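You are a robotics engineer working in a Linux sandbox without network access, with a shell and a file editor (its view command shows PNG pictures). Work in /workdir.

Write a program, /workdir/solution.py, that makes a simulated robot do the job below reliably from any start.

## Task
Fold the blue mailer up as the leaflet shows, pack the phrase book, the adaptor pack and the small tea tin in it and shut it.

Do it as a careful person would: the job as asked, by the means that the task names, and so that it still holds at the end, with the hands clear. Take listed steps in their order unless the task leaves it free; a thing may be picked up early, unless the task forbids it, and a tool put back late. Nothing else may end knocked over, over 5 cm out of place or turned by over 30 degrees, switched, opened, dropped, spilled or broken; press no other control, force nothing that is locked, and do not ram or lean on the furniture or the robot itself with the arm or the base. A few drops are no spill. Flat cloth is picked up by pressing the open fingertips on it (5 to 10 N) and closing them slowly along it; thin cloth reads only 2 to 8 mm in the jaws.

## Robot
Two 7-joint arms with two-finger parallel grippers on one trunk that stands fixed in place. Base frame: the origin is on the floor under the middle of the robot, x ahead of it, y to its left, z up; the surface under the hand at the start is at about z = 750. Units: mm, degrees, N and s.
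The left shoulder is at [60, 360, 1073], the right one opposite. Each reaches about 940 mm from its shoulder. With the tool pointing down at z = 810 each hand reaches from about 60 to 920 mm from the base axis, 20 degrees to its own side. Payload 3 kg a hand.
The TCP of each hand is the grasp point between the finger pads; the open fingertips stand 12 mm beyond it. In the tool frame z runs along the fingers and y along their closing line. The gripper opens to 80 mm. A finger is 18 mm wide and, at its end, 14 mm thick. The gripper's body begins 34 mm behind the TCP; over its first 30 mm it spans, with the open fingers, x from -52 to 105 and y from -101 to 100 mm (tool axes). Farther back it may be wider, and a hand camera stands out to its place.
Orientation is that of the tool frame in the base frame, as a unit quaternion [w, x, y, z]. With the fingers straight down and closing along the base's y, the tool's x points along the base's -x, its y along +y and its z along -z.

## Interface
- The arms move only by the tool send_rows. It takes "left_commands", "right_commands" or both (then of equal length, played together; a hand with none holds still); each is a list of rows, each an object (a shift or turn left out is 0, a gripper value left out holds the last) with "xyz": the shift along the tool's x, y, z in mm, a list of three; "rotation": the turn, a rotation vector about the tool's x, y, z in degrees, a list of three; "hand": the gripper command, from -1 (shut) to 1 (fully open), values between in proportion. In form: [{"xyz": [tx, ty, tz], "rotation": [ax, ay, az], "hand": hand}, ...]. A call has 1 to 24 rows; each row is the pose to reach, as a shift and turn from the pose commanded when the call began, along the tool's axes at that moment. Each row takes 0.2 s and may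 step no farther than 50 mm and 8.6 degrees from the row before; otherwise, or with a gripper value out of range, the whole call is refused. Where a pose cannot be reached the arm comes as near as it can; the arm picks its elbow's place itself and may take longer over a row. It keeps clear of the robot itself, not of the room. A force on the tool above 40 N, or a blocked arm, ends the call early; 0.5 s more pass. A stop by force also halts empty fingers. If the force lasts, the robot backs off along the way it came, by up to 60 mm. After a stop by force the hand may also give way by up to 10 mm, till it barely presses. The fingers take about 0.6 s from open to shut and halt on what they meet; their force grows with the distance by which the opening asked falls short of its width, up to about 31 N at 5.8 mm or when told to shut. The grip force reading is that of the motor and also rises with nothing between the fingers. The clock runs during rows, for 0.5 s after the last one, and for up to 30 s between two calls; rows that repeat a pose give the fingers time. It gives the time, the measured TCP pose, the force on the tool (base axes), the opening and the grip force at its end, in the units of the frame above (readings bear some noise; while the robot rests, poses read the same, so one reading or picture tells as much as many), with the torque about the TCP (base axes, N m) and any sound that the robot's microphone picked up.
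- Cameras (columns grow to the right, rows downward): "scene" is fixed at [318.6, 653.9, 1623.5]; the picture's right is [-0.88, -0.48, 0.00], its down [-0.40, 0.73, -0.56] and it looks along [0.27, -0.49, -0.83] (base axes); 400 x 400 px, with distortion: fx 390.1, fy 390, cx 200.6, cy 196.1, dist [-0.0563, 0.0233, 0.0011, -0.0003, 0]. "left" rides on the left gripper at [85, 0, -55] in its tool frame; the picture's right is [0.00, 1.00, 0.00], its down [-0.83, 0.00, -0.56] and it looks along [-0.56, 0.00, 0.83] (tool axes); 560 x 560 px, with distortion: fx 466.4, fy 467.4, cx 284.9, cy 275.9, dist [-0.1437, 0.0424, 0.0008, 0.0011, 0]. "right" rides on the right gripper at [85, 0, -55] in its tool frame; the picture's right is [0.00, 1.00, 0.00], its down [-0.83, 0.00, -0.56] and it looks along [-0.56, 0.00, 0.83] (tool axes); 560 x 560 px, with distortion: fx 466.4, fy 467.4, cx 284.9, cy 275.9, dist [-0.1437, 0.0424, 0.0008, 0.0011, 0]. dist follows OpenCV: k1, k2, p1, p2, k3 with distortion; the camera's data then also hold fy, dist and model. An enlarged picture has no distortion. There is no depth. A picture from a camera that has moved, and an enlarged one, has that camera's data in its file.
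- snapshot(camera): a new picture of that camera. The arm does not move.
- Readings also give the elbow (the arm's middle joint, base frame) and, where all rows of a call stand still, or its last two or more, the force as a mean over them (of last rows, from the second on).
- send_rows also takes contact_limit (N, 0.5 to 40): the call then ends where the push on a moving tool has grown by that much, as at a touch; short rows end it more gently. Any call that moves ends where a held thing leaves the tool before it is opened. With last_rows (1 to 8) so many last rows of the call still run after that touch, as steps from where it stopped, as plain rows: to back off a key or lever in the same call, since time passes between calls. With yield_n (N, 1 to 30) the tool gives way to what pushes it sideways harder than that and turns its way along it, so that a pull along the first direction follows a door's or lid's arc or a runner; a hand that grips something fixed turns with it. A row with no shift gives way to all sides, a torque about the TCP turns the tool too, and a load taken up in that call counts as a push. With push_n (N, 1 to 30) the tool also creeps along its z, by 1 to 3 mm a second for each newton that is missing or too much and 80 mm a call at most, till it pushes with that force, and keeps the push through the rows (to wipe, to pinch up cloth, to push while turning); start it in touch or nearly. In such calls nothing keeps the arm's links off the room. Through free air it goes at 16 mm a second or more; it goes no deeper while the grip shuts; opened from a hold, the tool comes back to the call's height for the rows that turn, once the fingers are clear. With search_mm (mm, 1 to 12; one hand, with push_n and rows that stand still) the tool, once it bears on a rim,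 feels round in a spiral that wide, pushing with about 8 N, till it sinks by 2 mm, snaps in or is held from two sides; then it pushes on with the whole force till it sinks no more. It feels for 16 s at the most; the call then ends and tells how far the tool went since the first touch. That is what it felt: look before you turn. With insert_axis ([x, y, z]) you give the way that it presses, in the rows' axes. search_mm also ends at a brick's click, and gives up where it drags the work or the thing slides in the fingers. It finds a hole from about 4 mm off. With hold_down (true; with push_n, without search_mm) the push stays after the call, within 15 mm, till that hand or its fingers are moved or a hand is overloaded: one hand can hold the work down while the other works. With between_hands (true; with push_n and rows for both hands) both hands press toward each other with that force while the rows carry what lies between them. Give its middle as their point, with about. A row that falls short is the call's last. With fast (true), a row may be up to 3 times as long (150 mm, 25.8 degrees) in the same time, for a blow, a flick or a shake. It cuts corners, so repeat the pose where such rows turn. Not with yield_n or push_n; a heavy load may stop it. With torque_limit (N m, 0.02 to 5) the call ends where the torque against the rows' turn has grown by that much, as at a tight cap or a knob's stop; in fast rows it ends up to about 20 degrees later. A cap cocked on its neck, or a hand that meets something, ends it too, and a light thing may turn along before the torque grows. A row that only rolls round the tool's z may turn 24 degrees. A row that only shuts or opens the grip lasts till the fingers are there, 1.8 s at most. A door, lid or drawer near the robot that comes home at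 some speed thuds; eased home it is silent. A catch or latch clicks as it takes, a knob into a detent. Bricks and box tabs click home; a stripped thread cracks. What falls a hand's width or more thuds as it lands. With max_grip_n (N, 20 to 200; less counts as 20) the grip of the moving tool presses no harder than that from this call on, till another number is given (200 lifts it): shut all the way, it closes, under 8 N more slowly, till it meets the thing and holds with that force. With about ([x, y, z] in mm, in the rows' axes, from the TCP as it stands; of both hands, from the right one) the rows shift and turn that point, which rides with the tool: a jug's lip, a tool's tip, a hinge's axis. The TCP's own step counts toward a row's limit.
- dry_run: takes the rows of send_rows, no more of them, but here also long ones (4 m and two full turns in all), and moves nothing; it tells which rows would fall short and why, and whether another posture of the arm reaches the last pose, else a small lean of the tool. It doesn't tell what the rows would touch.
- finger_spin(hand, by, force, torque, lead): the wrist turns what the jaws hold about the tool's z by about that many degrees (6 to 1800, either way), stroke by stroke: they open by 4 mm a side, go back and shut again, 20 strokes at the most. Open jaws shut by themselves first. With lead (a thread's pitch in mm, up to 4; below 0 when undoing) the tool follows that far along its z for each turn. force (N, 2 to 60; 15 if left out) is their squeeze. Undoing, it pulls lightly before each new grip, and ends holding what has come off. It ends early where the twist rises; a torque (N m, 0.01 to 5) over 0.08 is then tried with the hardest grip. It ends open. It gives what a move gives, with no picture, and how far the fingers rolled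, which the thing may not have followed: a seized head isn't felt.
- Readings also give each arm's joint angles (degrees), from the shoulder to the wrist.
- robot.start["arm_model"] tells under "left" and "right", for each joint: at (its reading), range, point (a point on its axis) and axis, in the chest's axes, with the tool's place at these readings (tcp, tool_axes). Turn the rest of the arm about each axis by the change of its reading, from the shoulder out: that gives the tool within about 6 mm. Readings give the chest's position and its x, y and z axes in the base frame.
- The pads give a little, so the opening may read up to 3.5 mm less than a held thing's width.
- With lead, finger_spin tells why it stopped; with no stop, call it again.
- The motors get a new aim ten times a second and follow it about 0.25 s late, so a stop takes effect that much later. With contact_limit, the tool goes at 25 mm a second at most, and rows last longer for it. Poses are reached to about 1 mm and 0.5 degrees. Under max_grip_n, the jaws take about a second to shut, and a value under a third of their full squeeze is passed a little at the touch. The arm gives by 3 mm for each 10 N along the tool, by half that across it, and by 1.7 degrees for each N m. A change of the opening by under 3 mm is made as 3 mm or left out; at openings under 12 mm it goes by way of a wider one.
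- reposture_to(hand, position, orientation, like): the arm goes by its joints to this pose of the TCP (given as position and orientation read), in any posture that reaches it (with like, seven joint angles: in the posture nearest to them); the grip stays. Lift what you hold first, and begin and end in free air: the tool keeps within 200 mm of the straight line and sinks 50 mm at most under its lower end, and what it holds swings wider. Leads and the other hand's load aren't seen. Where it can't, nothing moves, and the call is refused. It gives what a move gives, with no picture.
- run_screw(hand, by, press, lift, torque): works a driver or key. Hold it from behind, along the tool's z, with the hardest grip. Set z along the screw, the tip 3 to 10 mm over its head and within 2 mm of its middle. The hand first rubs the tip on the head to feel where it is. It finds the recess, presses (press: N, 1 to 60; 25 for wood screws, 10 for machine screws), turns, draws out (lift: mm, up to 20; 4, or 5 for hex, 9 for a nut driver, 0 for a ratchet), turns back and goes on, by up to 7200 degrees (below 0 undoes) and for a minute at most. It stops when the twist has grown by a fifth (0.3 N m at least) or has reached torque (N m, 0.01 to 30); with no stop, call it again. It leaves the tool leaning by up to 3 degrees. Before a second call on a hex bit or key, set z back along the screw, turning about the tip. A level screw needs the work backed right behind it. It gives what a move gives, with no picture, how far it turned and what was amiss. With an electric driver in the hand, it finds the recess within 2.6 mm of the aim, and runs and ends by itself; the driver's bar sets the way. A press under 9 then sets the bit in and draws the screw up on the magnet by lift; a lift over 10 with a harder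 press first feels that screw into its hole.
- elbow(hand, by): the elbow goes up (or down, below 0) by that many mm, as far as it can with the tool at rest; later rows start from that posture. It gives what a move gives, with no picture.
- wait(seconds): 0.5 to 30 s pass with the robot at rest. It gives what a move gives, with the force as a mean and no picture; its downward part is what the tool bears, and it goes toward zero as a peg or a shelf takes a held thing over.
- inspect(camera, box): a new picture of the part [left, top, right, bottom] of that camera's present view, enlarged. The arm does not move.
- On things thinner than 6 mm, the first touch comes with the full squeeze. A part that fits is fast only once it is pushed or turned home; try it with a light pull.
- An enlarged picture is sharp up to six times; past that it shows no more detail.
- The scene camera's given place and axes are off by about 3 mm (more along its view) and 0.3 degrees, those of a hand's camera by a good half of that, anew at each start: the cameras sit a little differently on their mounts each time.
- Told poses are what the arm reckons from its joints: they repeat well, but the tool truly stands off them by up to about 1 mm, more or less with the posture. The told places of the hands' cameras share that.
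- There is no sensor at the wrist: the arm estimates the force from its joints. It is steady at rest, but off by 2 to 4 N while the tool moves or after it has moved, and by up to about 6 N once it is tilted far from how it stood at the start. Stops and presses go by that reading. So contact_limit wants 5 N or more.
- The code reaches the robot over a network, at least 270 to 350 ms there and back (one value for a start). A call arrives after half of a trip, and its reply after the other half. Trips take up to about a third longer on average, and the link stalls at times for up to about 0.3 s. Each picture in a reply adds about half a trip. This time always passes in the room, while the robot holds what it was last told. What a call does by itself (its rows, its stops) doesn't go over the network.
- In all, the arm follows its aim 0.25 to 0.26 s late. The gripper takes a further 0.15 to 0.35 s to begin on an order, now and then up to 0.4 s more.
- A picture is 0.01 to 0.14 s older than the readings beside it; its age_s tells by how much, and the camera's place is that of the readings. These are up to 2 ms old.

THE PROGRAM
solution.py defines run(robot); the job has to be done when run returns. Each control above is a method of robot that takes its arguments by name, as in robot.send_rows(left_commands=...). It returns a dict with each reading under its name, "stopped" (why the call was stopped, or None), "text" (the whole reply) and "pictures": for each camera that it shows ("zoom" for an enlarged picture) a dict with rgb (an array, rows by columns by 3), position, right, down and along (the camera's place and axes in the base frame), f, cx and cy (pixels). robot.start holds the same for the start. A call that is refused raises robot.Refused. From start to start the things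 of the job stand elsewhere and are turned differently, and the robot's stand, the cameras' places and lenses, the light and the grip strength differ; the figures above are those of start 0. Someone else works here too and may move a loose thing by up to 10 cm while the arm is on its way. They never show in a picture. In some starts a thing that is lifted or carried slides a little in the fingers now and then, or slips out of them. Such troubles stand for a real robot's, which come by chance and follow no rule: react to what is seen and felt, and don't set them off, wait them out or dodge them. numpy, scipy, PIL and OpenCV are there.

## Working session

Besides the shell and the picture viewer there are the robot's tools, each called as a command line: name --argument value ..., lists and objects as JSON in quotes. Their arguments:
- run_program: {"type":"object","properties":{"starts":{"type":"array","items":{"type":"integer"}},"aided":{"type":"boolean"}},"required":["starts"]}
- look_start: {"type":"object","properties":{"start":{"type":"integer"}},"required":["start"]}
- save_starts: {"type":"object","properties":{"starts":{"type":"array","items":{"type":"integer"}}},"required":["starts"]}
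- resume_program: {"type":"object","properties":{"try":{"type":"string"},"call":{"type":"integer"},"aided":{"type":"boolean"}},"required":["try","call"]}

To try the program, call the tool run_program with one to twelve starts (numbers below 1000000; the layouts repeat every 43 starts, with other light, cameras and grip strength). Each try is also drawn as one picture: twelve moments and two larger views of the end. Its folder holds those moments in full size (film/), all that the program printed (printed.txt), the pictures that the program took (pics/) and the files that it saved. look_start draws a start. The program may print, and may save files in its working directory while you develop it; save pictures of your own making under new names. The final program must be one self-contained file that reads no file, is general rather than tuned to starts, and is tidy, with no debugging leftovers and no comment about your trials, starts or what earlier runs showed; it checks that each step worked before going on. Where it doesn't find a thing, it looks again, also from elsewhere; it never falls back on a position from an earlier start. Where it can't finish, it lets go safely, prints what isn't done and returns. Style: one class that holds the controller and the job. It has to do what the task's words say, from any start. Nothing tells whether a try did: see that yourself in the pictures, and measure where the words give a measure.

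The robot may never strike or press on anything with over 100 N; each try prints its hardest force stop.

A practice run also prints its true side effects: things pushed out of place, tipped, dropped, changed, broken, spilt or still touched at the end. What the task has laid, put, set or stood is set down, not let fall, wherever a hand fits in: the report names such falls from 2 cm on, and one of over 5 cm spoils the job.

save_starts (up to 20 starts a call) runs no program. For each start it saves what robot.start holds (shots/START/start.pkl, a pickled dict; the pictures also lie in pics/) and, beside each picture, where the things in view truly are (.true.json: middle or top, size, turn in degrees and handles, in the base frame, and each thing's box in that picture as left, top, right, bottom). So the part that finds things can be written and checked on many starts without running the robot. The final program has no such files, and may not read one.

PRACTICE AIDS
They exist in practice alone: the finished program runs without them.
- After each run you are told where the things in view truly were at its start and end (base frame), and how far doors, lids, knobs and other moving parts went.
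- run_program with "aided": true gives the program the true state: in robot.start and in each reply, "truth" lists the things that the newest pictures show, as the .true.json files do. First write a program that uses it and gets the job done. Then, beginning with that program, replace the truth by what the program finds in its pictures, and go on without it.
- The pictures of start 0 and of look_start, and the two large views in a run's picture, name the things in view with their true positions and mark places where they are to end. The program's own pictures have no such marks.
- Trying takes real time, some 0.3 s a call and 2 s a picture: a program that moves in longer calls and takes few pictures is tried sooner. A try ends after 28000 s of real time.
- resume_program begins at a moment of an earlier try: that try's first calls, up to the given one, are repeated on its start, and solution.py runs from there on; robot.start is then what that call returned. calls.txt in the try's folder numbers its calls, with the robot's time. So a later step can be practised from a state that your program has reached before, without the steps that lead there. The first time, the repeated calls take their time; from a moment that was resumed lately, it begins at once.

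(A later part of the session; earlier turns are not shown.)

run_program --starts '[27]' --aided true

```text
start 27: the program ran to its end; ended at 242 s after 130 calls; force stops 2, the hardest at 40 N; side effects: none; picture: runs/018_start27/film.png
truly, at the start (base frame, mm): blue mailer middle [538.0, -7.0, 751.0], turned -91.0 degrees; phrase book middle [520.0, -345.0, 762.0], turned 121.0 degrees; blue mailer inside top [542.0, -7.0, 753.0], turned -91.0 degrees; adaptor pack middle [604.0, -299.0, 763.0], turned 114.0 degrees; small tea tin middle [676.0, -260.0, 762.0], turned 118.0 degrees; gift tray middle [589.0, -308.0, 754.0], turned 118.0 degrees; blue mailer right inner wall middle [533.0, -194.0, 751.0], turned to 0.0 degrees (shut 90.0, open 0.0); blue mailer left outer wall middle [541.0, 115.0, 751.0], turned to -0.0 degrees (shut 90.0, open 0.0); blue mailer right wall top middle [534.0, -162.0, 751.0], turned to 0.0 degrees (shut 90.0, open 0.0); blue mailer left back ear middle [625.0, 105.0, 751.0], turned to 0.0 degrees (shut 90.0, open 0.0); blue mailer left wall top middle [541.0, 147.0, 751.0], turned to 0.0 degrees (shut 90.0, open 0.0); blue mailer left inner wall middle [542.0, 179.0, 751.0], turned to 0.0 degrees (shut 90.0, open 0.0); blue mailer right front ear middle [451.0, -120.0, 751.0], turned to -0.0 degrees (shut 90.0, open 0.0); blue mailer left front ear middle [456.0, 110.0, 751.0], turned to -0.0 degrees (shut 90.0, open 0.0); blue mailer right outer wall middle [535.0, -130.0, 751.0], turned to -0.0 degrees (shut 90.0, open 0.0); blue mailer back wall middle [623.0, -10.0, 751.0], turned to -0.0 degrees (shut 90.0, open 0.0)
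truly, at the end (base frame, mm): blue mailer middle [566.0, -7.0, 751.0], turned -96.0 degrees; phrase book middle [520.0, -345.0, 762.0], turned 121.0 degrees; blue mailer inside top [570.0, -7.0, 753.0], turned -96.0 degrees; adaptor pack middle [604.0, -299.0, 763.0], turned 114.0 degrees; small tea tin middle [676.0, -260.0, 762.0], turned 118.0 degrees; blue mailer back wall middle [651.0, -15.0, 751.0], turned to -0.0 degrees (shut 90.0, open 0.0); blue mailer front wall middle [481.0, 2.0, 752.0], turned to 0.0 degrees (shut 90.0, open 0.0); blue mailer right outer wall middle [554.0, -129.0, 752.0], turned to 0.3 degrees (shut 90.0, open 0.0); blue mailer left outer wall middle [579.0, 115.0, 752.0], turned to 0.1 degrees (shut 90.0, open 0.0); blue mailer right back ear middle [638.0, -129.0, 752.0], turned to 0.2 degrees (shut 90.0, open 0.0); blue mailer left back ear middle [662.0, 99.0, 752.0], turned to 0.1 degrees (shut 90.0, open 0.0); blue mailer lid middle [735.0, -24.0, 752.0], turned to 0.0 degrees (shut 90.0, open 0.0); blue mailer right wall top middle [551.0, -161.0, 752.0], turned to -0.1 degrees (shut 90.0, open 0.0); blue mailer left wall top middle [582.0, 147.0, 752.0], turned to -0.1 degrees (shut 90.0, open 0.0); blue mailer right lid wing middle [725.0, -127.0, 752.0], turned to 0.0 degrees (shut 90.0, open 0.0); blue mailer left lid wing middle [746.0, 79.0, 752.0], turned to 0.0 degrees (shut 90.0, open 0.0)
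truly, parts that move: blue mailer right inner wall turns from 90 (shut) to 0 (open) degrees: 0 at the start, 0 to 0 on the way, 0 at the end; blue mailer left outer wall turns from 90 (shut) to 0 (open) degrees: -0 at the start, -0 to 0.7 on the way, 0.1 at the end; blue mailer right wall top turns from 90 (shut) to 0 (open) degrees: 0 at the start, -0.1 to 0 on the way, -0.1 at the end; blue mailer left back ear turns from 90 (shut) to 0 (open) degrees: 0 at the start, 0 to 0.1 on the way, 0.1 at the end; blue mailer left wall top turns from 90 (shut) to 0 (open) degrees: 0 at the start, -0.1 to 0 on the way, -0.1 at the end; blue mailer left inner wall turns from 90 (shut) to 0 (open) degrees: 0 at the start, 0 to 0 on the way, 0 at the end; blue mailer right front ear turns from 90 (shut) to 0 (open) degrees: -0 at the start, -0 to 0.1 on the way, 0 at the end; blue mailer left front ear turns from 90 (shut) to 0 (open) degrees: -0 at the start, -0 to 0.1 on the way, 0 at the end
## s [0, 0, 1] -91.0 0 bw=-0 fw=0 lbe=0 lfe=-0 liw=0 low=-0 lwt=0 rfe=-0 riw=0 rwt=0
h 18 2.5 -12 hold [-5.0, -5.8, 20.3] push -5.2 fw 12.4 end -4.7 18.0 rest 0.1
h 18 2.5 -12 hold [-2.0, -1.4, 18.4] push -4.7 fw 12.4 end -3.4 19.9 rest 0.0
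h 10 2.5 -12 hold [-0.6, 1.0, 10.9] push -4.5 fw 9.1 end -3.5 10.3 rest 0.1
h 10 2.5 -12 hold [-1.7, -1.8, 10.1] push -4.7 fw 8.7 end -3.8 11.2 rest 0.6
p 10 2.5 -12 hold [-3.4, -0.9, 9.8] push -3.1 fw 9.3 end -5.2 13.1 rest 0.6
p 10 2.5 -12 hold [-2.2, -1.1, 9.4] push -3.8 fw 9.0 end -4.1 12.2 rest 0.5
p 18 2.5 -12 hold [-4.5, -3.4, 19.8] push -2.7 fw 0.2 end 0.8 17.9 rest 0.2
p 18 2.5 -12 hold [-6.2, -4.2, 19.0] push -2.5 fw -0.0 end 0.1 18.6 rest -0.0
h 18 2.5 0 hold [-3.7, -1.7, 18.0] push -3.8 fw 0.0 end 0.3 19.0 rest 0.0
h 18 2.5 0 hold [-5.3, -3.1, 19.6] push -4.1 fw 0.0 end 0.4 18.8 rest 0.0
h 10 2.5 0 hold [-2.3, 0.0, 9.7] push -3.2 fw 0.3 end 0.2 9.5 rest 0.3
h 10 2.5 0 hold [-3.3, -2.4, 9.4] push -4.2 fw 0.0 end 0.8 9.5 rest 0.0
h 10 1.5 0 hold [-2.5, -0.1, 10.4] push -2.8 fw 0.3 end 0.1 9.4 rest 0.3
h 10 1.5 0 hold [-2.3, -1.2, 10.0] push -3.7 fw 0.4 end -0.6 10.9 rest 0.4
h 6 2 0 hold [0.4, -0.8, 7.4] push -4.1 fw 9.4 end -4.6 6.4 rest 0.0
STOP stopped in row 12 (right hand): the force on the tool passed its limit at 40 N (the readin
214  l -38.8,-163.8,20.5 e 0.0,0.0,0.0 F -1,1,0 w80 oF -0,-1,2 | 1,2,1 -95 0 
h 6 2 0 hold [-1.7, -1.3, 7.2] push -2.2 fw 0.0 end 0.7 2.1 rest 0.0
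p 14 2.5 0 hold [-3.6, -1.4, 13.7] push -3.0 fw 0.0 end 0.1 10.5 rest 0.0
STOP stopped in row 13 (right hand): the force on the tool passed its limit at 40 N (the readin
239  l -40.3,-165.9,20.2 e 0.0,0.0,0.0 F -1,0,1 w80 oF -0,-2,3 | -0,1,1 -96 0 
p 14 2.5 0 hold [-3.7, -1.2, 14.2] push -3.7 fw 0.0 end 0.2 2.8 rest 0.0
```

```bash
cd /workdir; ls; cat tmp/lib.py; cat tmp/e.py
```

```text
pics
runs
shots
solution.py
start0
tmp
import numpy as np, pickle
from scipy.spatial.transform import Rotation as Rot
from PIL import Image

def quat(q): return Rot.from_quat([q[1],q[2],q[3],q[0]]).as_matrix()
DOWN=np.diag([-1.,1,-1])
def rz(a): return Rot.from_euler('z',a,degrees=True).as_matrix()
def ry(a): return Rot.from_euler('y',a,degrees=True).as_matrix()
def rx(a): return Rot.from_euler('x',a,degrees=True).as_matrix()
def rv(R): return Rot.from_matrix(R).as_rotvec(degrees=True)
def vr(v): return Rot.from_rotvec(v,degrees=True).as_matrix()
A=lambda *a: np.array(a,float)
class C:
    def __init__(s,robot):
        s.r=robot; s.last=robot.start; s.T={}
        s.P={}; s.sync('left'); s.sync('right'); s.n=0
        s.truth(robot.start)
    def sync(s,h):
        s.P[h]=(np.array(s.last[h+'_position']),quat(s.last[h+'_orientation']))
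    def truth(s,r):
        for t in r.get('truth') or []: s.T[t['name'].replace('blue mailer ','')]=t
        if 'blue mailer' in s.T:
            m=s.T['blue mailer']; s.o=A(m['centre'][0],m['centre'][1],750); s.M=rz(m['yaw'])
    def path(s,h,way,step=40,rstep=8):
        p0,R0=s.P[h]; out=[]
        for p,R in way:
            p=np.array(p,float); v=rv(R0.T@R)
            n=int(max(1,np.ceil(np.linalg.norm(p-p0)/step),np.ceil(np.linalg.norm(v)/rstep)))
            out+=[(p0+(p-p0)*i/n,R0@vr(v*i/n)) for i in range(1,n+1)]
            p0,R0=p,R
        return out
    def go(s,h,*way,hand=None,step=40,tag='',**kw):
        poses=s.path(h,way,step)
        while poses:
            ch,poses=poses[:24],poses[24:]
            pa,Ra=s.P[h]
            rows=[dict(xyz=list(Ra.T@(q-pa)),rotation=list(rv(Ra.T@Q))) for q,Q in ch]
            if hand is not None:
                for r in rows: r['hand']=hand
            s.last=s.r.send_rows(**{h+'_commands':rows},**kw)
            s.P[h]=ch[-1]
            if s.last['stopped']:
                print('STOP',s.last['stopped'][:90]); s.sync(h); break
        if tag or s.last['stopped'] or 'short' in s.last['text']: s.rep(h,tag)
        return s.last
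    def rep(s,h,tag=''):
        L=s.last; f=lambda v:','.join('%.1f'%x for x in v); g=lambda v:','.join('%.0f'%x for x in v)
        o='right' if h=='left' else 'left'
        p=np.array(L[h+'_position']); R=quat(L[h+'_orientation'])
        e=p-s.P[h][0]
        T={t['name'].replace('blue mailer ',''):t for t in L.get('truth') or []}
        m=T.get('blue mailer')
        print(f"{L['time_s']:.0f} {tag} {h[0]}",f(s.M.T@(p+12*R[:,2]-s.o)),'e',f(s.M.T@e),'F',g(s.M.T@np.array(L[h+'_wrist_force'])),'w%.0f'%L[h+'_width'],'oF',g(s.M.T@np.array(L[o+'_wrist_force'])),*[l for l in L['text'].split('\n') if 'sound' in l or 'short' in l or 'heard' in l],
          '|',*((g(s.M.T@(np.array(m['centre'])-s.o)),'%.0f'%m['yaw'],m['tilt']) if m else ()),' '.join(f"{''.join(w[0] for w in k.split())}={t['now']:.0f}" for k,t in sorted(T.items()) if abs(t.get('now',0))>.5))
    def press(s,h,n,rows=3,hold=True):
        s.last=s.r.send_rows(**{h+'_commands':[{}]*rows},push_n=n,hold_down=hold); s.sync(h); s.rep(h,'press')
    def wait(s,h,t=.5,tag='wait'):
        s.last=s.r.wait(seconds=t); s.rep(h,tag)
    def keep(s,name,pic):
        Image.fromarray(pic['rgb']).save(name+'.png'); pickle.dump(pic,open(name+'.pkl','wb'))
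    def snap(s,cam,name=None):
        r=s.r.snapshot(camera=cam); s.truth(r)
        if name: s.keep(name,r['pictures'][cam])
        return r
    def state(s,tag,cam='scene',upd=False):
        r=s.r.snapshot(camera=cam); s.n+=1
        Image.fromarray(r['pictures'][cam]['rgb']).save(f's{s.n:02d}_{tag}.png')
        if upd: s.truth(r)
        s.show(tag,r)
    def show(s,tag,r):
        T={t['name'].replace('blue mailer ',''):t for t in r.get('truth') or []}
        m=T.get('blue mailer')
        print('##',tag,*((np.round(s.M.T@(np.array(m['centre'])-s.o)).astype(int).tolist(),m['yaw'],m['tilt']) if m else ()),' '.join(f"{''.join(w[0] for w in k.split())}={t['now']:.0f}" for k,t in sorted(T.items()) if 'now' in t))
    def W(s,x,y,z): return s.o+s.M@A(x,y,z)
    def tool(s,cam,lean=0,side=0):
        """orientation in mailer frame: cam = azimuth of camera side; lean>0 leans toward the camera"""
        return s.M@rz(cam)@ry(lean)@rx(side)@np.diag([1.,-1,-1])
    def at(s,x,y,z,R,pt=(0,0,12)):
        return (s.W(x,y,z)-R@A(*pt),R)
    def ang(s,n):
        for t in s.last.get('truth') or []:
            if t['name']=='blue mailer '+n: return t['now']
def run(robot):
    c=C(robot)
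    c.go('left',c.at(-200,-75,200,c.tool(180)),hand=1)
    c.state('s')
    c.go('right',c.at(0,15,150,c.tool(-90,-12)),hand=1)
    c.go('left',c.at(-200,-170,60,c.tool(180)))
    for mode,N,d,lean in [('h',18,2.5,-12),('h',10,2.5,-12),('p',10,2.5,-12),('p',18,2.5,-12),('h',18,2.5,0),('h',10,2.5,0),('h',10,1.5,0),('h',6,2,0),('p',14,2.5,0)]:
      for rep in range(2):
        c.truth(c.last)
        Rr=c.tool(-90,lean); Rl=c.tool(180,14,1.5); F=(6,54.5,12); X=-45
        c.go('right',c.at(0,25,12,Rr),c.at(0,25,6,Rr),step=10)
        c.last=robot.send_rows(right_commands=[{}]*8,push_n=N,hold_down=mode=='h'); c.sync('right')
        f0=c.last['right_wrist_force']
        c.truth(c.last)
        c.go('left',c.at(X,-120,10,Rl,F))
        c.go('left',c.at(X,-120,1,Rl,F),c.at(X,-113.5+d,1,Rl,F),step=3)
        f1=c.last['left_wrist_force']
        def arc(a,r=57-d): return c.at(X,-56.5-r*np.cos(np.radians(a)),1+r*np.sin(np.radians(a)),Rl,F)
        c.go('left',arc(0),*[arc(a) for a in range(2,25,2)])
        print(mode,N,d,lean,'hold',f0,'push',f1[0],'fw',c.ang('front wall'),'end',c.last['left_wrist_force'][0],c.last['right_wrist_force'][2],end=' ')
        c.go('left',c.at(X,-125,24,Rl,F))
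        print('rest',c.ang('front wall'))
        c.go('right',c.at(0,25,12,Rr))
```

```bash
cd /workdir; ls runs; ls runs/018_start27; cat tmp/vis.py; cat tmp/lay.py; python3 tmp/lay.py
```

```text
003_start19
004_start19
005_start19
006_start19
007_start19
008_start19
009_start27
010_start27
011_start27
012_start27
013_start27
014_start27
015_start27
016_start27
017_start27
018_start27
calls.txt
film
film.png
pics
printed.txt
s01_s.png
solution.py
import numpy as np, cv2, pickle, json
from PIL import Image
def project(pic,P):
    P=np.asarray(P,float); d=P-np.asarray(pic['position'])
    z=d@np.asarray(pic['along']); x=d@np.asarray(pic['right'])/z; y=d@np.asarray(pic['down'])/z
    k=pic.get('dist')
    if k is not None:
        r2=x*x+y*y; f=1+k[0]*r2+k[1]*r2*r2+k[4]*r2**3
        x,y=x*f+2*k[2]*x*y+k[3]*(r2+2*x*x), y*f+k[2]*(r2+2*y*y)+2*k[3]*x*y
    return np.stack([pic['f']*x+pic['cx'],pic.get('fy',pic['f'])*y+pic['cy']],-1)
def ortho(pic,c,yaw,xr,yr,s,z=753):
    a=np.radians(yaw); ex=np.array([np.cos(a),np.sin(a),0]); ey=np.array([-np.sin(a),np.cos(a),0])
    X,Y=np.meshgrid(np.arange(xr[0],xr[1],1/s),np.arange(yr[1],yr[0],-1/s))
    P=np.array([c[0],c[1],z])+X[...,None]*ex+Y[...,None]*ey
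    uv=project(pic,P).astype(np.float32)
    return cv2.remap(pic['rgb'],uv[...,0],uv[...,1],cv2.INTER_CUBIC), (uv[...,0]>=0)&(uv[...,1]>=0)&(uv[...,0]<pic['rgb'].shape[1]-1)&(uv[...,1]<pic['rgb'].shape[0]-1)
import json,pickle,sys,os
seen=False
for i in sorted(int(x) for x in os.listdir('shots')):
    T={}
    for c in ['scene','left','right']:
        f=f'shots/{i}/pics/000_{c}.true.json'
        if os.path.exists(f):
            for t in json.load(open(f))['things']: T[t['name']]=t
    s=pickle.load(open(f'shots/{i}/start.pkl','rb'))
    def g(n):
        t=T.get(n)
        return (*(int(x) for x in t['centre']),int(t['yaw'])) if t else None
    print(i,'M',g('blue mailer'),T['blue mailer']['size'][:2],'tray',g('gift tray'),'leaf',g('leaflet'), [int(x) for x in s['left_position']],[int(x) for x in s['right_position']],s['chest position'][2])
    if i==10:
        TT=T
for t in TT.values(): 
    t.pop('box',None); print(t)
0 M (520, 200, 751, -53) [186.0, 113.0] tray (520, -258, 754, -176) leaf None [561, 243, 1083] [464, -248, 999] 1073.0
1 M (365, 106, 751, -79) [186.0, 113.0] tray (524, -219, 754, -62) leaf (835, 245, 883, -85) [581, 206, 1041] [553, -329, 1049] 1073.1
2 M (560, 148, 751, -39) [186.0, 113.0] tray (514, -193, 754, -107) leaf None [601, 271, 1000] [486, -187, 997] 1072.8
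3 M (530, 103, 751, -24) [186.0, 113.0] tray None leaf None [616, 203, 1021] [483, -319, 1092] 1073.1
4 M (571, 254, 751, -128) [186.0, 113.0] tray None leaf None [559, 204, 1025] [470, -233, 1049] 1072.9
5 M (385, 141, 751, -94) [186.0, 113.0] tray (599, -236, 754, -16) leaf (814, 247, 883, -89) [681, 155, 1001] [544, -316, 1026] 1073.0
6 M (654, 105, 751, -45) [186.0, 113.0] tray None leaf None [631, 238, 992] [462, -289, 1087] 1073.0
7 M (548, 37, 751, -94) [186.0, 113.0] tray (724, -261, 754, 72) leaf None [558, 108, 1003] [592, -318, 990] 1073.2
8 M (566, 33, 751, -47) [186.0, 113.0] tray None leaf None [567, 118, 1071] [470, -395, 1080] 1073.0
9 M (545, 54, 751, -33) [186.0, 113.0] tray (620, -290, 754, 14) leaf None [601, 151, 1088] [510, -322, 1027] 1073.2
10 M (569, 49, 751, -118) [186.0, 113.0] tray None leaf None [576, 167, 1001] [590, -353, 1089] 1073.0
11 M (445, 70, 751, -114) [186.0, 113.0] tray (579, -291, 754, 111) leaf None [535, 114, 1062] [417, -352, 1052] 1072.9
12 M (433, 8, 751, -74) [186.0, 113.0] tray (531, -263, 754, 115) leaf (803, 187, 883, -86) [683, 47, 993] [573, -378, 1068] 1072.9
13 M (545, 197, 751, -113) [186.0, 113.0] tray (630, -216, 754, -137) leaf None [509, 257, 1010] [481, -256, 1005] 1073.0
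14 M (523, 108, 751, -104) [186.0, 113.0] tray None leaf None [543, 174, 1020] [495, -277, 1062] 1072.8
15 M (526, 52, 751, -105) [186.0, 113.0] tray (560, -332, 754, -29) leaf None [526, 111, 1039] [485, -436, 1052] 1073.2
16 M (471, 97, 751, -70) [186.0, 113.0] tray None leaf None [558, 127, 992] [477, -395, 1041] 1072.9
17 M (466, 78, 751, -118) [186.0, 113.0] tray (526, -271, 754, -113) leaf None [520, 117, 1052] [551, -380, 1030] 1073.2
18 M (481, 73, 751, 8) [186.0, 113.0] tray (473, -245, 754, 156) leaf (818, 230, 883, -90) [542, 155, 1069] [496, -305, 1048] 1072.9
19 M (539, 175, 751, -90) [186.0, 113.0] tray (686, -212, 754, 157) leaf None [526, 256, 1027] [506, -277, 985] 1072.9
20 M (605, 35, 751, -94) [186.0, 113.0] tray None leaf None [560, 153, 1015] [483, -381, 1046] 1072.9
21 M (513, 224, 751, -90) [186.0, 113.0] tray None leaf None [471, 217, 1017] [534, -217, 1068] 1073.1
22 M (477, 178, 751, -99) [186.0, 113.0] tray (647, -258, 754, 126) leaf None [554, 149, 1075] [577, -280, 1004] 1073.2
23 M (563, 147, 751, -130) [186.0, 113.0] tray (584, -214, 754, -113) leaf None [563, 190, 1052] [510, -252, 1086] 1073.0
24 M (499, 140, 751, -80) [186.0, 113.0] tray (574, -240, 754, 40) leaf None [614, 143, 1020] [568, -314, 1043] 1073.2
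25 M (461, 116, 751, 27) [186.0, 113.0] tray (514, -265, 754, 56) leaf (787, 275, 883, -76) [606, 177, 1081] [523, -371, 1054] 1073.0
26 M (393, 110, 751, -45) [186.0, 113.0] tray (455, -278, 754, -109) leaf (824, 248, 883, -85) [648, 114, 1080] [472, -388, 1022] 1073.2
27 M (538, -7, 751, -91) [186.0, 113.0] tray (589, -308, 754, 118) leaf None [574, 104, 1069] [449, -342, 1003] 1073.0
28 M (576, 127, 751, -60) [186.0, 113.0] tray None leaf None [593, 170, 1022] [597, -337, 1068] 1073.2
29 M (554, 68, 751, -111) [186.0, 113.0] tray (590, -289, 754, 15) leaf None [558, 168, 1052] [507, -281, 985] 1072.9
{'name': 'blue mailer', 'centre': [569.0, 49.0, 751.0], 'size': [186.0, 113.0, 3.0], 'yaw': -118.0, 'tilt': 0, 'foot_top_z': [750.0, 753.0]}
{'name': 'phrase book', 'centre': [694.0, -226.0, 762.0], 'size': [52.0, 78.0, 16.0], 'yaw': -66.0, 'tilt': 0, 'foot_top_z': [754.0, 770.0]}
{'name': 'blue mailer inside', 'top': [572.0, 47.0, 753.0], 'size': [142.0, 86.0], 'yaw': -118.0}
{'name': 'adaptor pack', 'centre': [604.0, -260.0, 763.0], 'size': [40.0, 62.0, 18.0], 'yaw': -73.0, 'tilt': 0, 'foot_top_z': [754.0, 772.0]}
{'name': 'small tea tin', 'centre': [527.0, -290.0, 762.0], 'size': [48.0, 48.0, 17.0], 'yaw': -69.0, 'tilt': 0, 'foot_top_z': [754.0, 771.0]}
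{'name': 'blue mailer left front ear', 'centre': [549.0, 190.0, 751.0], 'handles': [[562.0, 206.0, 751.0]], 'moves': 'turns', 'axis': [0.88, -0.48, 0.0], 'pivot': [536.0, 169.0, 751.0], 'now': -0.0, 'shut_open': [90.0, 0.0]}
{'name': 'blue mailer left outer wall', 'centre': [627.0, 157.0, 751.0], 'moves': 'turns', 'axis': [0.88, -0.48, 0.0], 'pivot': [613.0, 131.0, 751.0], 'now': -0.0, 'shut_open': [90.0, 0.0]}
{'name': 'blue mailer left wall top', 'centre': [642.0, 186.0, 751.0], 'moves': 'turns', 'axis': [0.88, -0.48, 0.0], 'pivot': [641.0, 182.0, 751.0], 'now': 0.0, 'shut_open': [90.0, 0.0]}
{'name': 'blue mailer left inner wall', 'centre': [657.0, 214.0, 751.0], 'handles': [[667.0, 232.0, 751.0]], 'moves': 'turns', 'axis': [0.88, -0.48, 0.0], 'pivot': [644.0, 188.0, 751.0], 'now': 0.0, 'shut_open': [90.0, 0.0]}
{'name': 'blue mailer front wall', 'centre': [494.0, 90.0, 751.0], 'moves': 'turns', 'axis': [0.48, 0.88, 0.0], 'pivot': [519.0, 76.0, 751.0], 'now': 0.0, 'shut_open': [90.0, 0.0]}
{'name': 'blue mailer left back ear', 'centre': [697.0, 110.0, 751.0], 'handles': [[703.0, 129.0, 751.0]], 'moves': 'turns', 'axis': [0.88, -0.48, 0.0], 'pivot': [687.0, 87.0, 751.0], 'now': 0.0, 'shut_open': [90.0, 0.0]}
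{'name': 'blue mailer back wall', 'centre': [644.0, 9.0, 751.0], 'moves': 'turns', 'axis': [-0.48, -0.88, 0.0], 'pivot': [618.0, 23.0, 751.0], 'now': -0.0, 'shut_open': [90.0, 0.0]}
{'name': 'blue mailer left lid wing', 'centre': [768.0, 59.0, 751.0], 'handles': [[787.0, 71.0, 751.0]], 'moves': 'turns', 'axis': [0.88, -0.48, 0.0], 'pivot': [755.0, 42.0, 751.0], 'now': 0.0, 'shut_open': [90.0, 0.0]}
{'name': 'blue mailer right front ear', 'centre': [440.0, -12.0, 751.0], 'handles': [[434.0, -31.0, 751.0]], 'moves': 'turns', 'axis': [-0.88, 0.48, 0.0], 'pivot': [450.0, 11.0, 751.0], 'now': -0.0, 'shut_open': [90.0, 0.0]}
{'name': 'blue mailer right outer wall', 'centre': [510.0, -58.0, 751.0], 'moves': 'turns', 'axis': [-0.88, 0.48, 0.0], 'pivot': [524.0, -33.0, 751.0], 'now': -0.0, 'shut_open': [90.0, 0.0]}
{'name': 'blue mailer lid', 'centre': [718.0, -31.0, 751.0], 'moves': 'turns', 'axis': [-0.48, -0.88, 0.0], 'pivot': [669.0, -5.0, 751.0], 'now': -0.0, 'shut_open': [90.0, 0.0]}
```

View /workdir/start0/pics/000_scene.png

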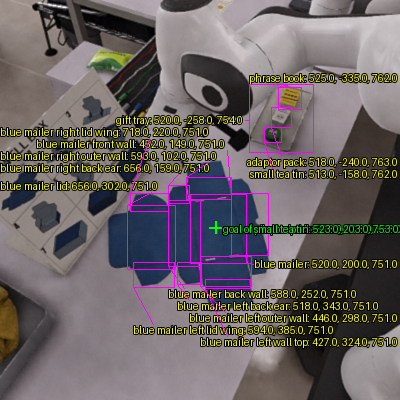

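View /workdir/runs/018_start27/film.png

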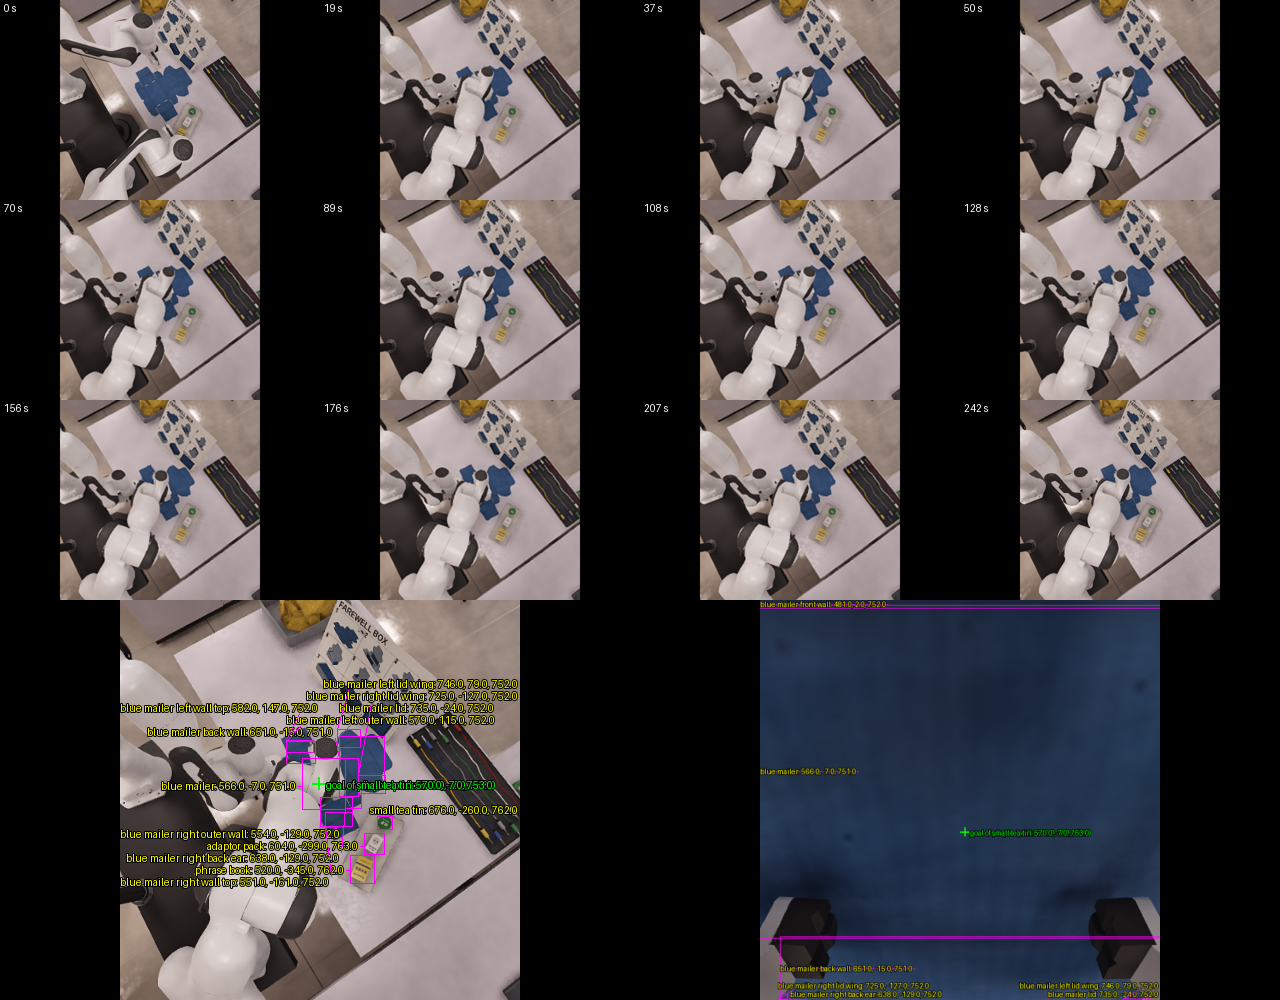

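```bash
cd /workdir; cat runs/018_start27/printed.txt | head -80; ls pics; ls tmp; python3 -c "
import json
for t in json.load(open('shots/27/pics/000_left.true.json'))['things']:
    t.pop('box',None); print(t)
"
```

```text
## s [0, 0, 1] -91.0 0 bw=-0 fw=0 lbe=0 lfe=-0 liw=0 low=-0 lwt=0 rfe=-0 riw=0 rwt=0
h 18 2.5 -12 hold [-5.0, -5.8, 20.3] push -5.2 fw 12.4 end -4.7 18.0 rest 0.1
h 18 2.5 -12 hold [-2.0, -1.4, 18.4] push -4.7 fw 12.4 end -3.4 19.9 rest 0.0
h 10 2.5 -12 hold [-0.6, 1.0, 10.9] push -4.5 fw 9.1 end -3.5 10.3 rest 0.1
h 10 2.5 -12 hold [-1.7, -1.8, 10.1] push -4.7 fw 8.7 end -3.8 11.2 rest 0.6
p 10 2.5 -12 hold [-3.4, -0.9, 9.8] push -3.1 fw 9.3 end -5.2 13.1 rest 0.6
p 10 2.5 -12 hold [-2.2, -1.1, 9.4] push -3.8 fw 9.0 end -4.1 12.2 rest 0.5
p 18 2.5 -12 hold [-4.5, -3.4, 19.8] push -2.7 fw 0.2 end 0.8 17.9 rest 0.2
p 18 2.5 -12 hold [-6.2, -4.2, 19.0] push -2.5 fw -0.0 end 0.1 18.6 rest -0.0
h 18 2.5 0 hold [-3.7, -1.7, 18.0] push -3.8 fw 0.0 end 0.3 19.0 rest 0.0
h 18 2.5 0 hold [-5.3, -3.1, 19.6] push -4.1 fw 0.0 end 0.4 18.8 rest 0.0
h 10 2.5 0 hold [-2.3, 0.0, 9.7] push -3.2 fw 0.3 end 0.2 9.5 rest 0.3
h 10 2.5 0 hold [-3.3, -2.4, 9.4] push -4.2 fw 0.0 end 0.8 9.5 rest 0.0
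h 10 1.5 0 hold [-2.5, -0.1, 10.4] push -2.8 fw 0.3 end 0.1 9.4 rest 0.3
h 10 1.5 0 hold [-2.3, -1.2, 10.0] push -3.7 fw 0.4 end -0.6 10.9 rest 0.4
h 6 2 0 hold [0.4, -0.8, 7.4] push -4.1 fw 9.4 end -4.6 6.4 rest 0.0
STOP stopped in row 12 (right hand): the force on the tool passed its limit at 40 N (the readin
214  l -38.8,-163.8,20.5 e 0.0,0.0,0.0 F -1,1,0 w80 oF -0,-1,2 | 1,2,1 -95 0 
h 6 2 0 hold [-1.7, -1.3, 7.2] push -2.2 fw 0.0 end 0.7 2.1 rest 0.0
p 14 2.5 0 hold [-3.6, -1.4, 13.7] push -3.0 fw 0.0 end 0.1 10.5 rest 0.0
STOP stopped in row 13 (right hand): the force on the tool passed its limit at 40 N (the readin
239  l -40.3,-165.9,20.2 e 0.0,0.0,0.0 F -1,0,1 w80 oF -0,-2,3 | -0,1,1 -96 0 
p 14 2.5 0 hold [-3.7, -1.2, 14.2] push -3.7 fw 0.0 end 0.2 2.8 rest 0.0
e.py
lay.py
lib.py
m.png
o.png
vis.py
{'name': 'blue mailer', 'centre': [538.0, -7.0, 751.0], 'size': [186.0, 113.0, 3.0], 'yaw': -91.0, 'tilt': 0, 'foot_top_z': [750.0, 753.0]}
{'name': 'phrase book', 'centre': [520.0, -345.0, 762.0], 'size': [52.0, 78.0, 16.0], 'yaw': 121.0, 'tilt': 0, 'foot_top_z': [754.0, 770.0]}
{'name': 'blue mailer inside', 'top': [542.0, -7.0, 753.0], 'size': [142.0, 86.0], 'yaw': -91.0}
{'name': 'adaptor pack', 'centre': [604.0, -299.0, 763.0], 'size': [40.0, 62.0, 18.0], 'yaw': 114.0, 'tilt': 0, 'foot_top_z': [754.0, 772.0]}
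{'name': 'small tea tin', 'centre': [676.0, -260.0, 762.0], 'size': [48.0, 48.0, 17.0], 'yaw': 118.0, 'tilt': 0, 'foot_top_z': [754.0, 771.0]}
{'name': 'gift tray', 'centre': [589.0, -308.0, 754.0], 'size': [130.0, 280.0, 9.0], 'yaw': 118.0, 'tilt': 0, 'foot_top_z': [750.0, 759.0]}
{'name': 'blue mailer right inner wall', 'centre': [533.0, -194.0, 751.0], 'handles': [[532.0, -215.0, 751.0]], 'moves': 'turns', 'axis': [-1.0, 0.02, 0.0], 'pivot': [534.0, -165.0, 751.0], 'now': 0.0, 'shut_open': [90.0, 0.0]}
{'name': 'blue mailer left outer wall', 'centre': [541.0, 115.0, 751.0], 'moves': 'turns', 'axis': [1.0, -0.02, 0.0], 'pivot': [540.0, 86.0, 751.0], 'now': -0.0, 'shut_open': [90.0, 0.0]}
{'name': 'blue mailer right wall top', 'centre': [534.0, -162.0, 751.0], 'moves': 'turns', 'axis': [-1.0, 0.02, 0.0], 'pivot': [534.0, -159.0, 751.0], 'now': 0.0, 'shut_open': [90.0, 0.0]}
{'name': 'blue mailer left back ear', 'centre': [625.0, 105.0, 751.0], 'handles': [[621.0, 125.0, 751.0]], 'moves': 'turns', 'axis': [1.0, -0.02, 0.0], 'pivot': [626.0, 80.0, 751.0], 'now': 0.0, 'shut_open': [90.0, 0.0]}
{'name': 'blue mailer left wall top', 'centre': [541.0, 147.0, 751.0], 'moves': 'turns', 'axis': [1.0, -0.02, 0.0], 'pivot': [541.0, 144.0, 751.0], 'now': 0.0, 'shut_open': [90.0, 0.0]}
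{'name': 'blue mailer left inner wall', 'centre': [542.0, 179.0, 751.0], 'handles': [[543.0, 200.0, 751.0]], 'moves': 'turns', 'axis': [1.0, -0.02, 0.0], 'pivot': [542.0, 151.0, 751.0], 'now': 0.0, 'shut_open': [90.0, 0.0]}
{'name': 'blue mailer right front ear', 'centre': [451.0, -120.0, 751.0], 'handles': [[454.0, -140.0, 751.0]], 'moves': 'turns', 'axis': [-1.0, 0.02, 0.0], 'pivot': [449.0, -95.0, 751.0], 'now': -0.0, 'shut_open': [90.0, 0.0]}
{'name': 'blue mailer left front ear', 'centre': [456.0, 110.0, 751.0], 'handles': [[461.0, 129.0, 751.0]], 'moves': 'turns', 'axis': [1.0, -0.02, 0.0], 'pivot': [454.0, 85.0, 751.0], 'now': -0.0, 'shut_open': [90.0, 0.0]}
{'name': 'blue mailer right outer wall', 'centre': [535.0, -130.0, 751.0], 'moves': 'turns', 'axis': [-1.0, 0.02, 0.0], 'pivot': [535.0, -101.0, 751.0], 'now': -0.0, 'shut_open': [90.0, 0.0]}
{'name': 'blue mailer back wall', 'centre': [623.0, -10.0, 751.0], 'moves': 'turns', 'axis': [-0.02, -1.0, 0.0], 'pivot': [594.0, -9.0, 751.0], 'now': -0.0, 'shut_open': [90.0, 0.0]}
```

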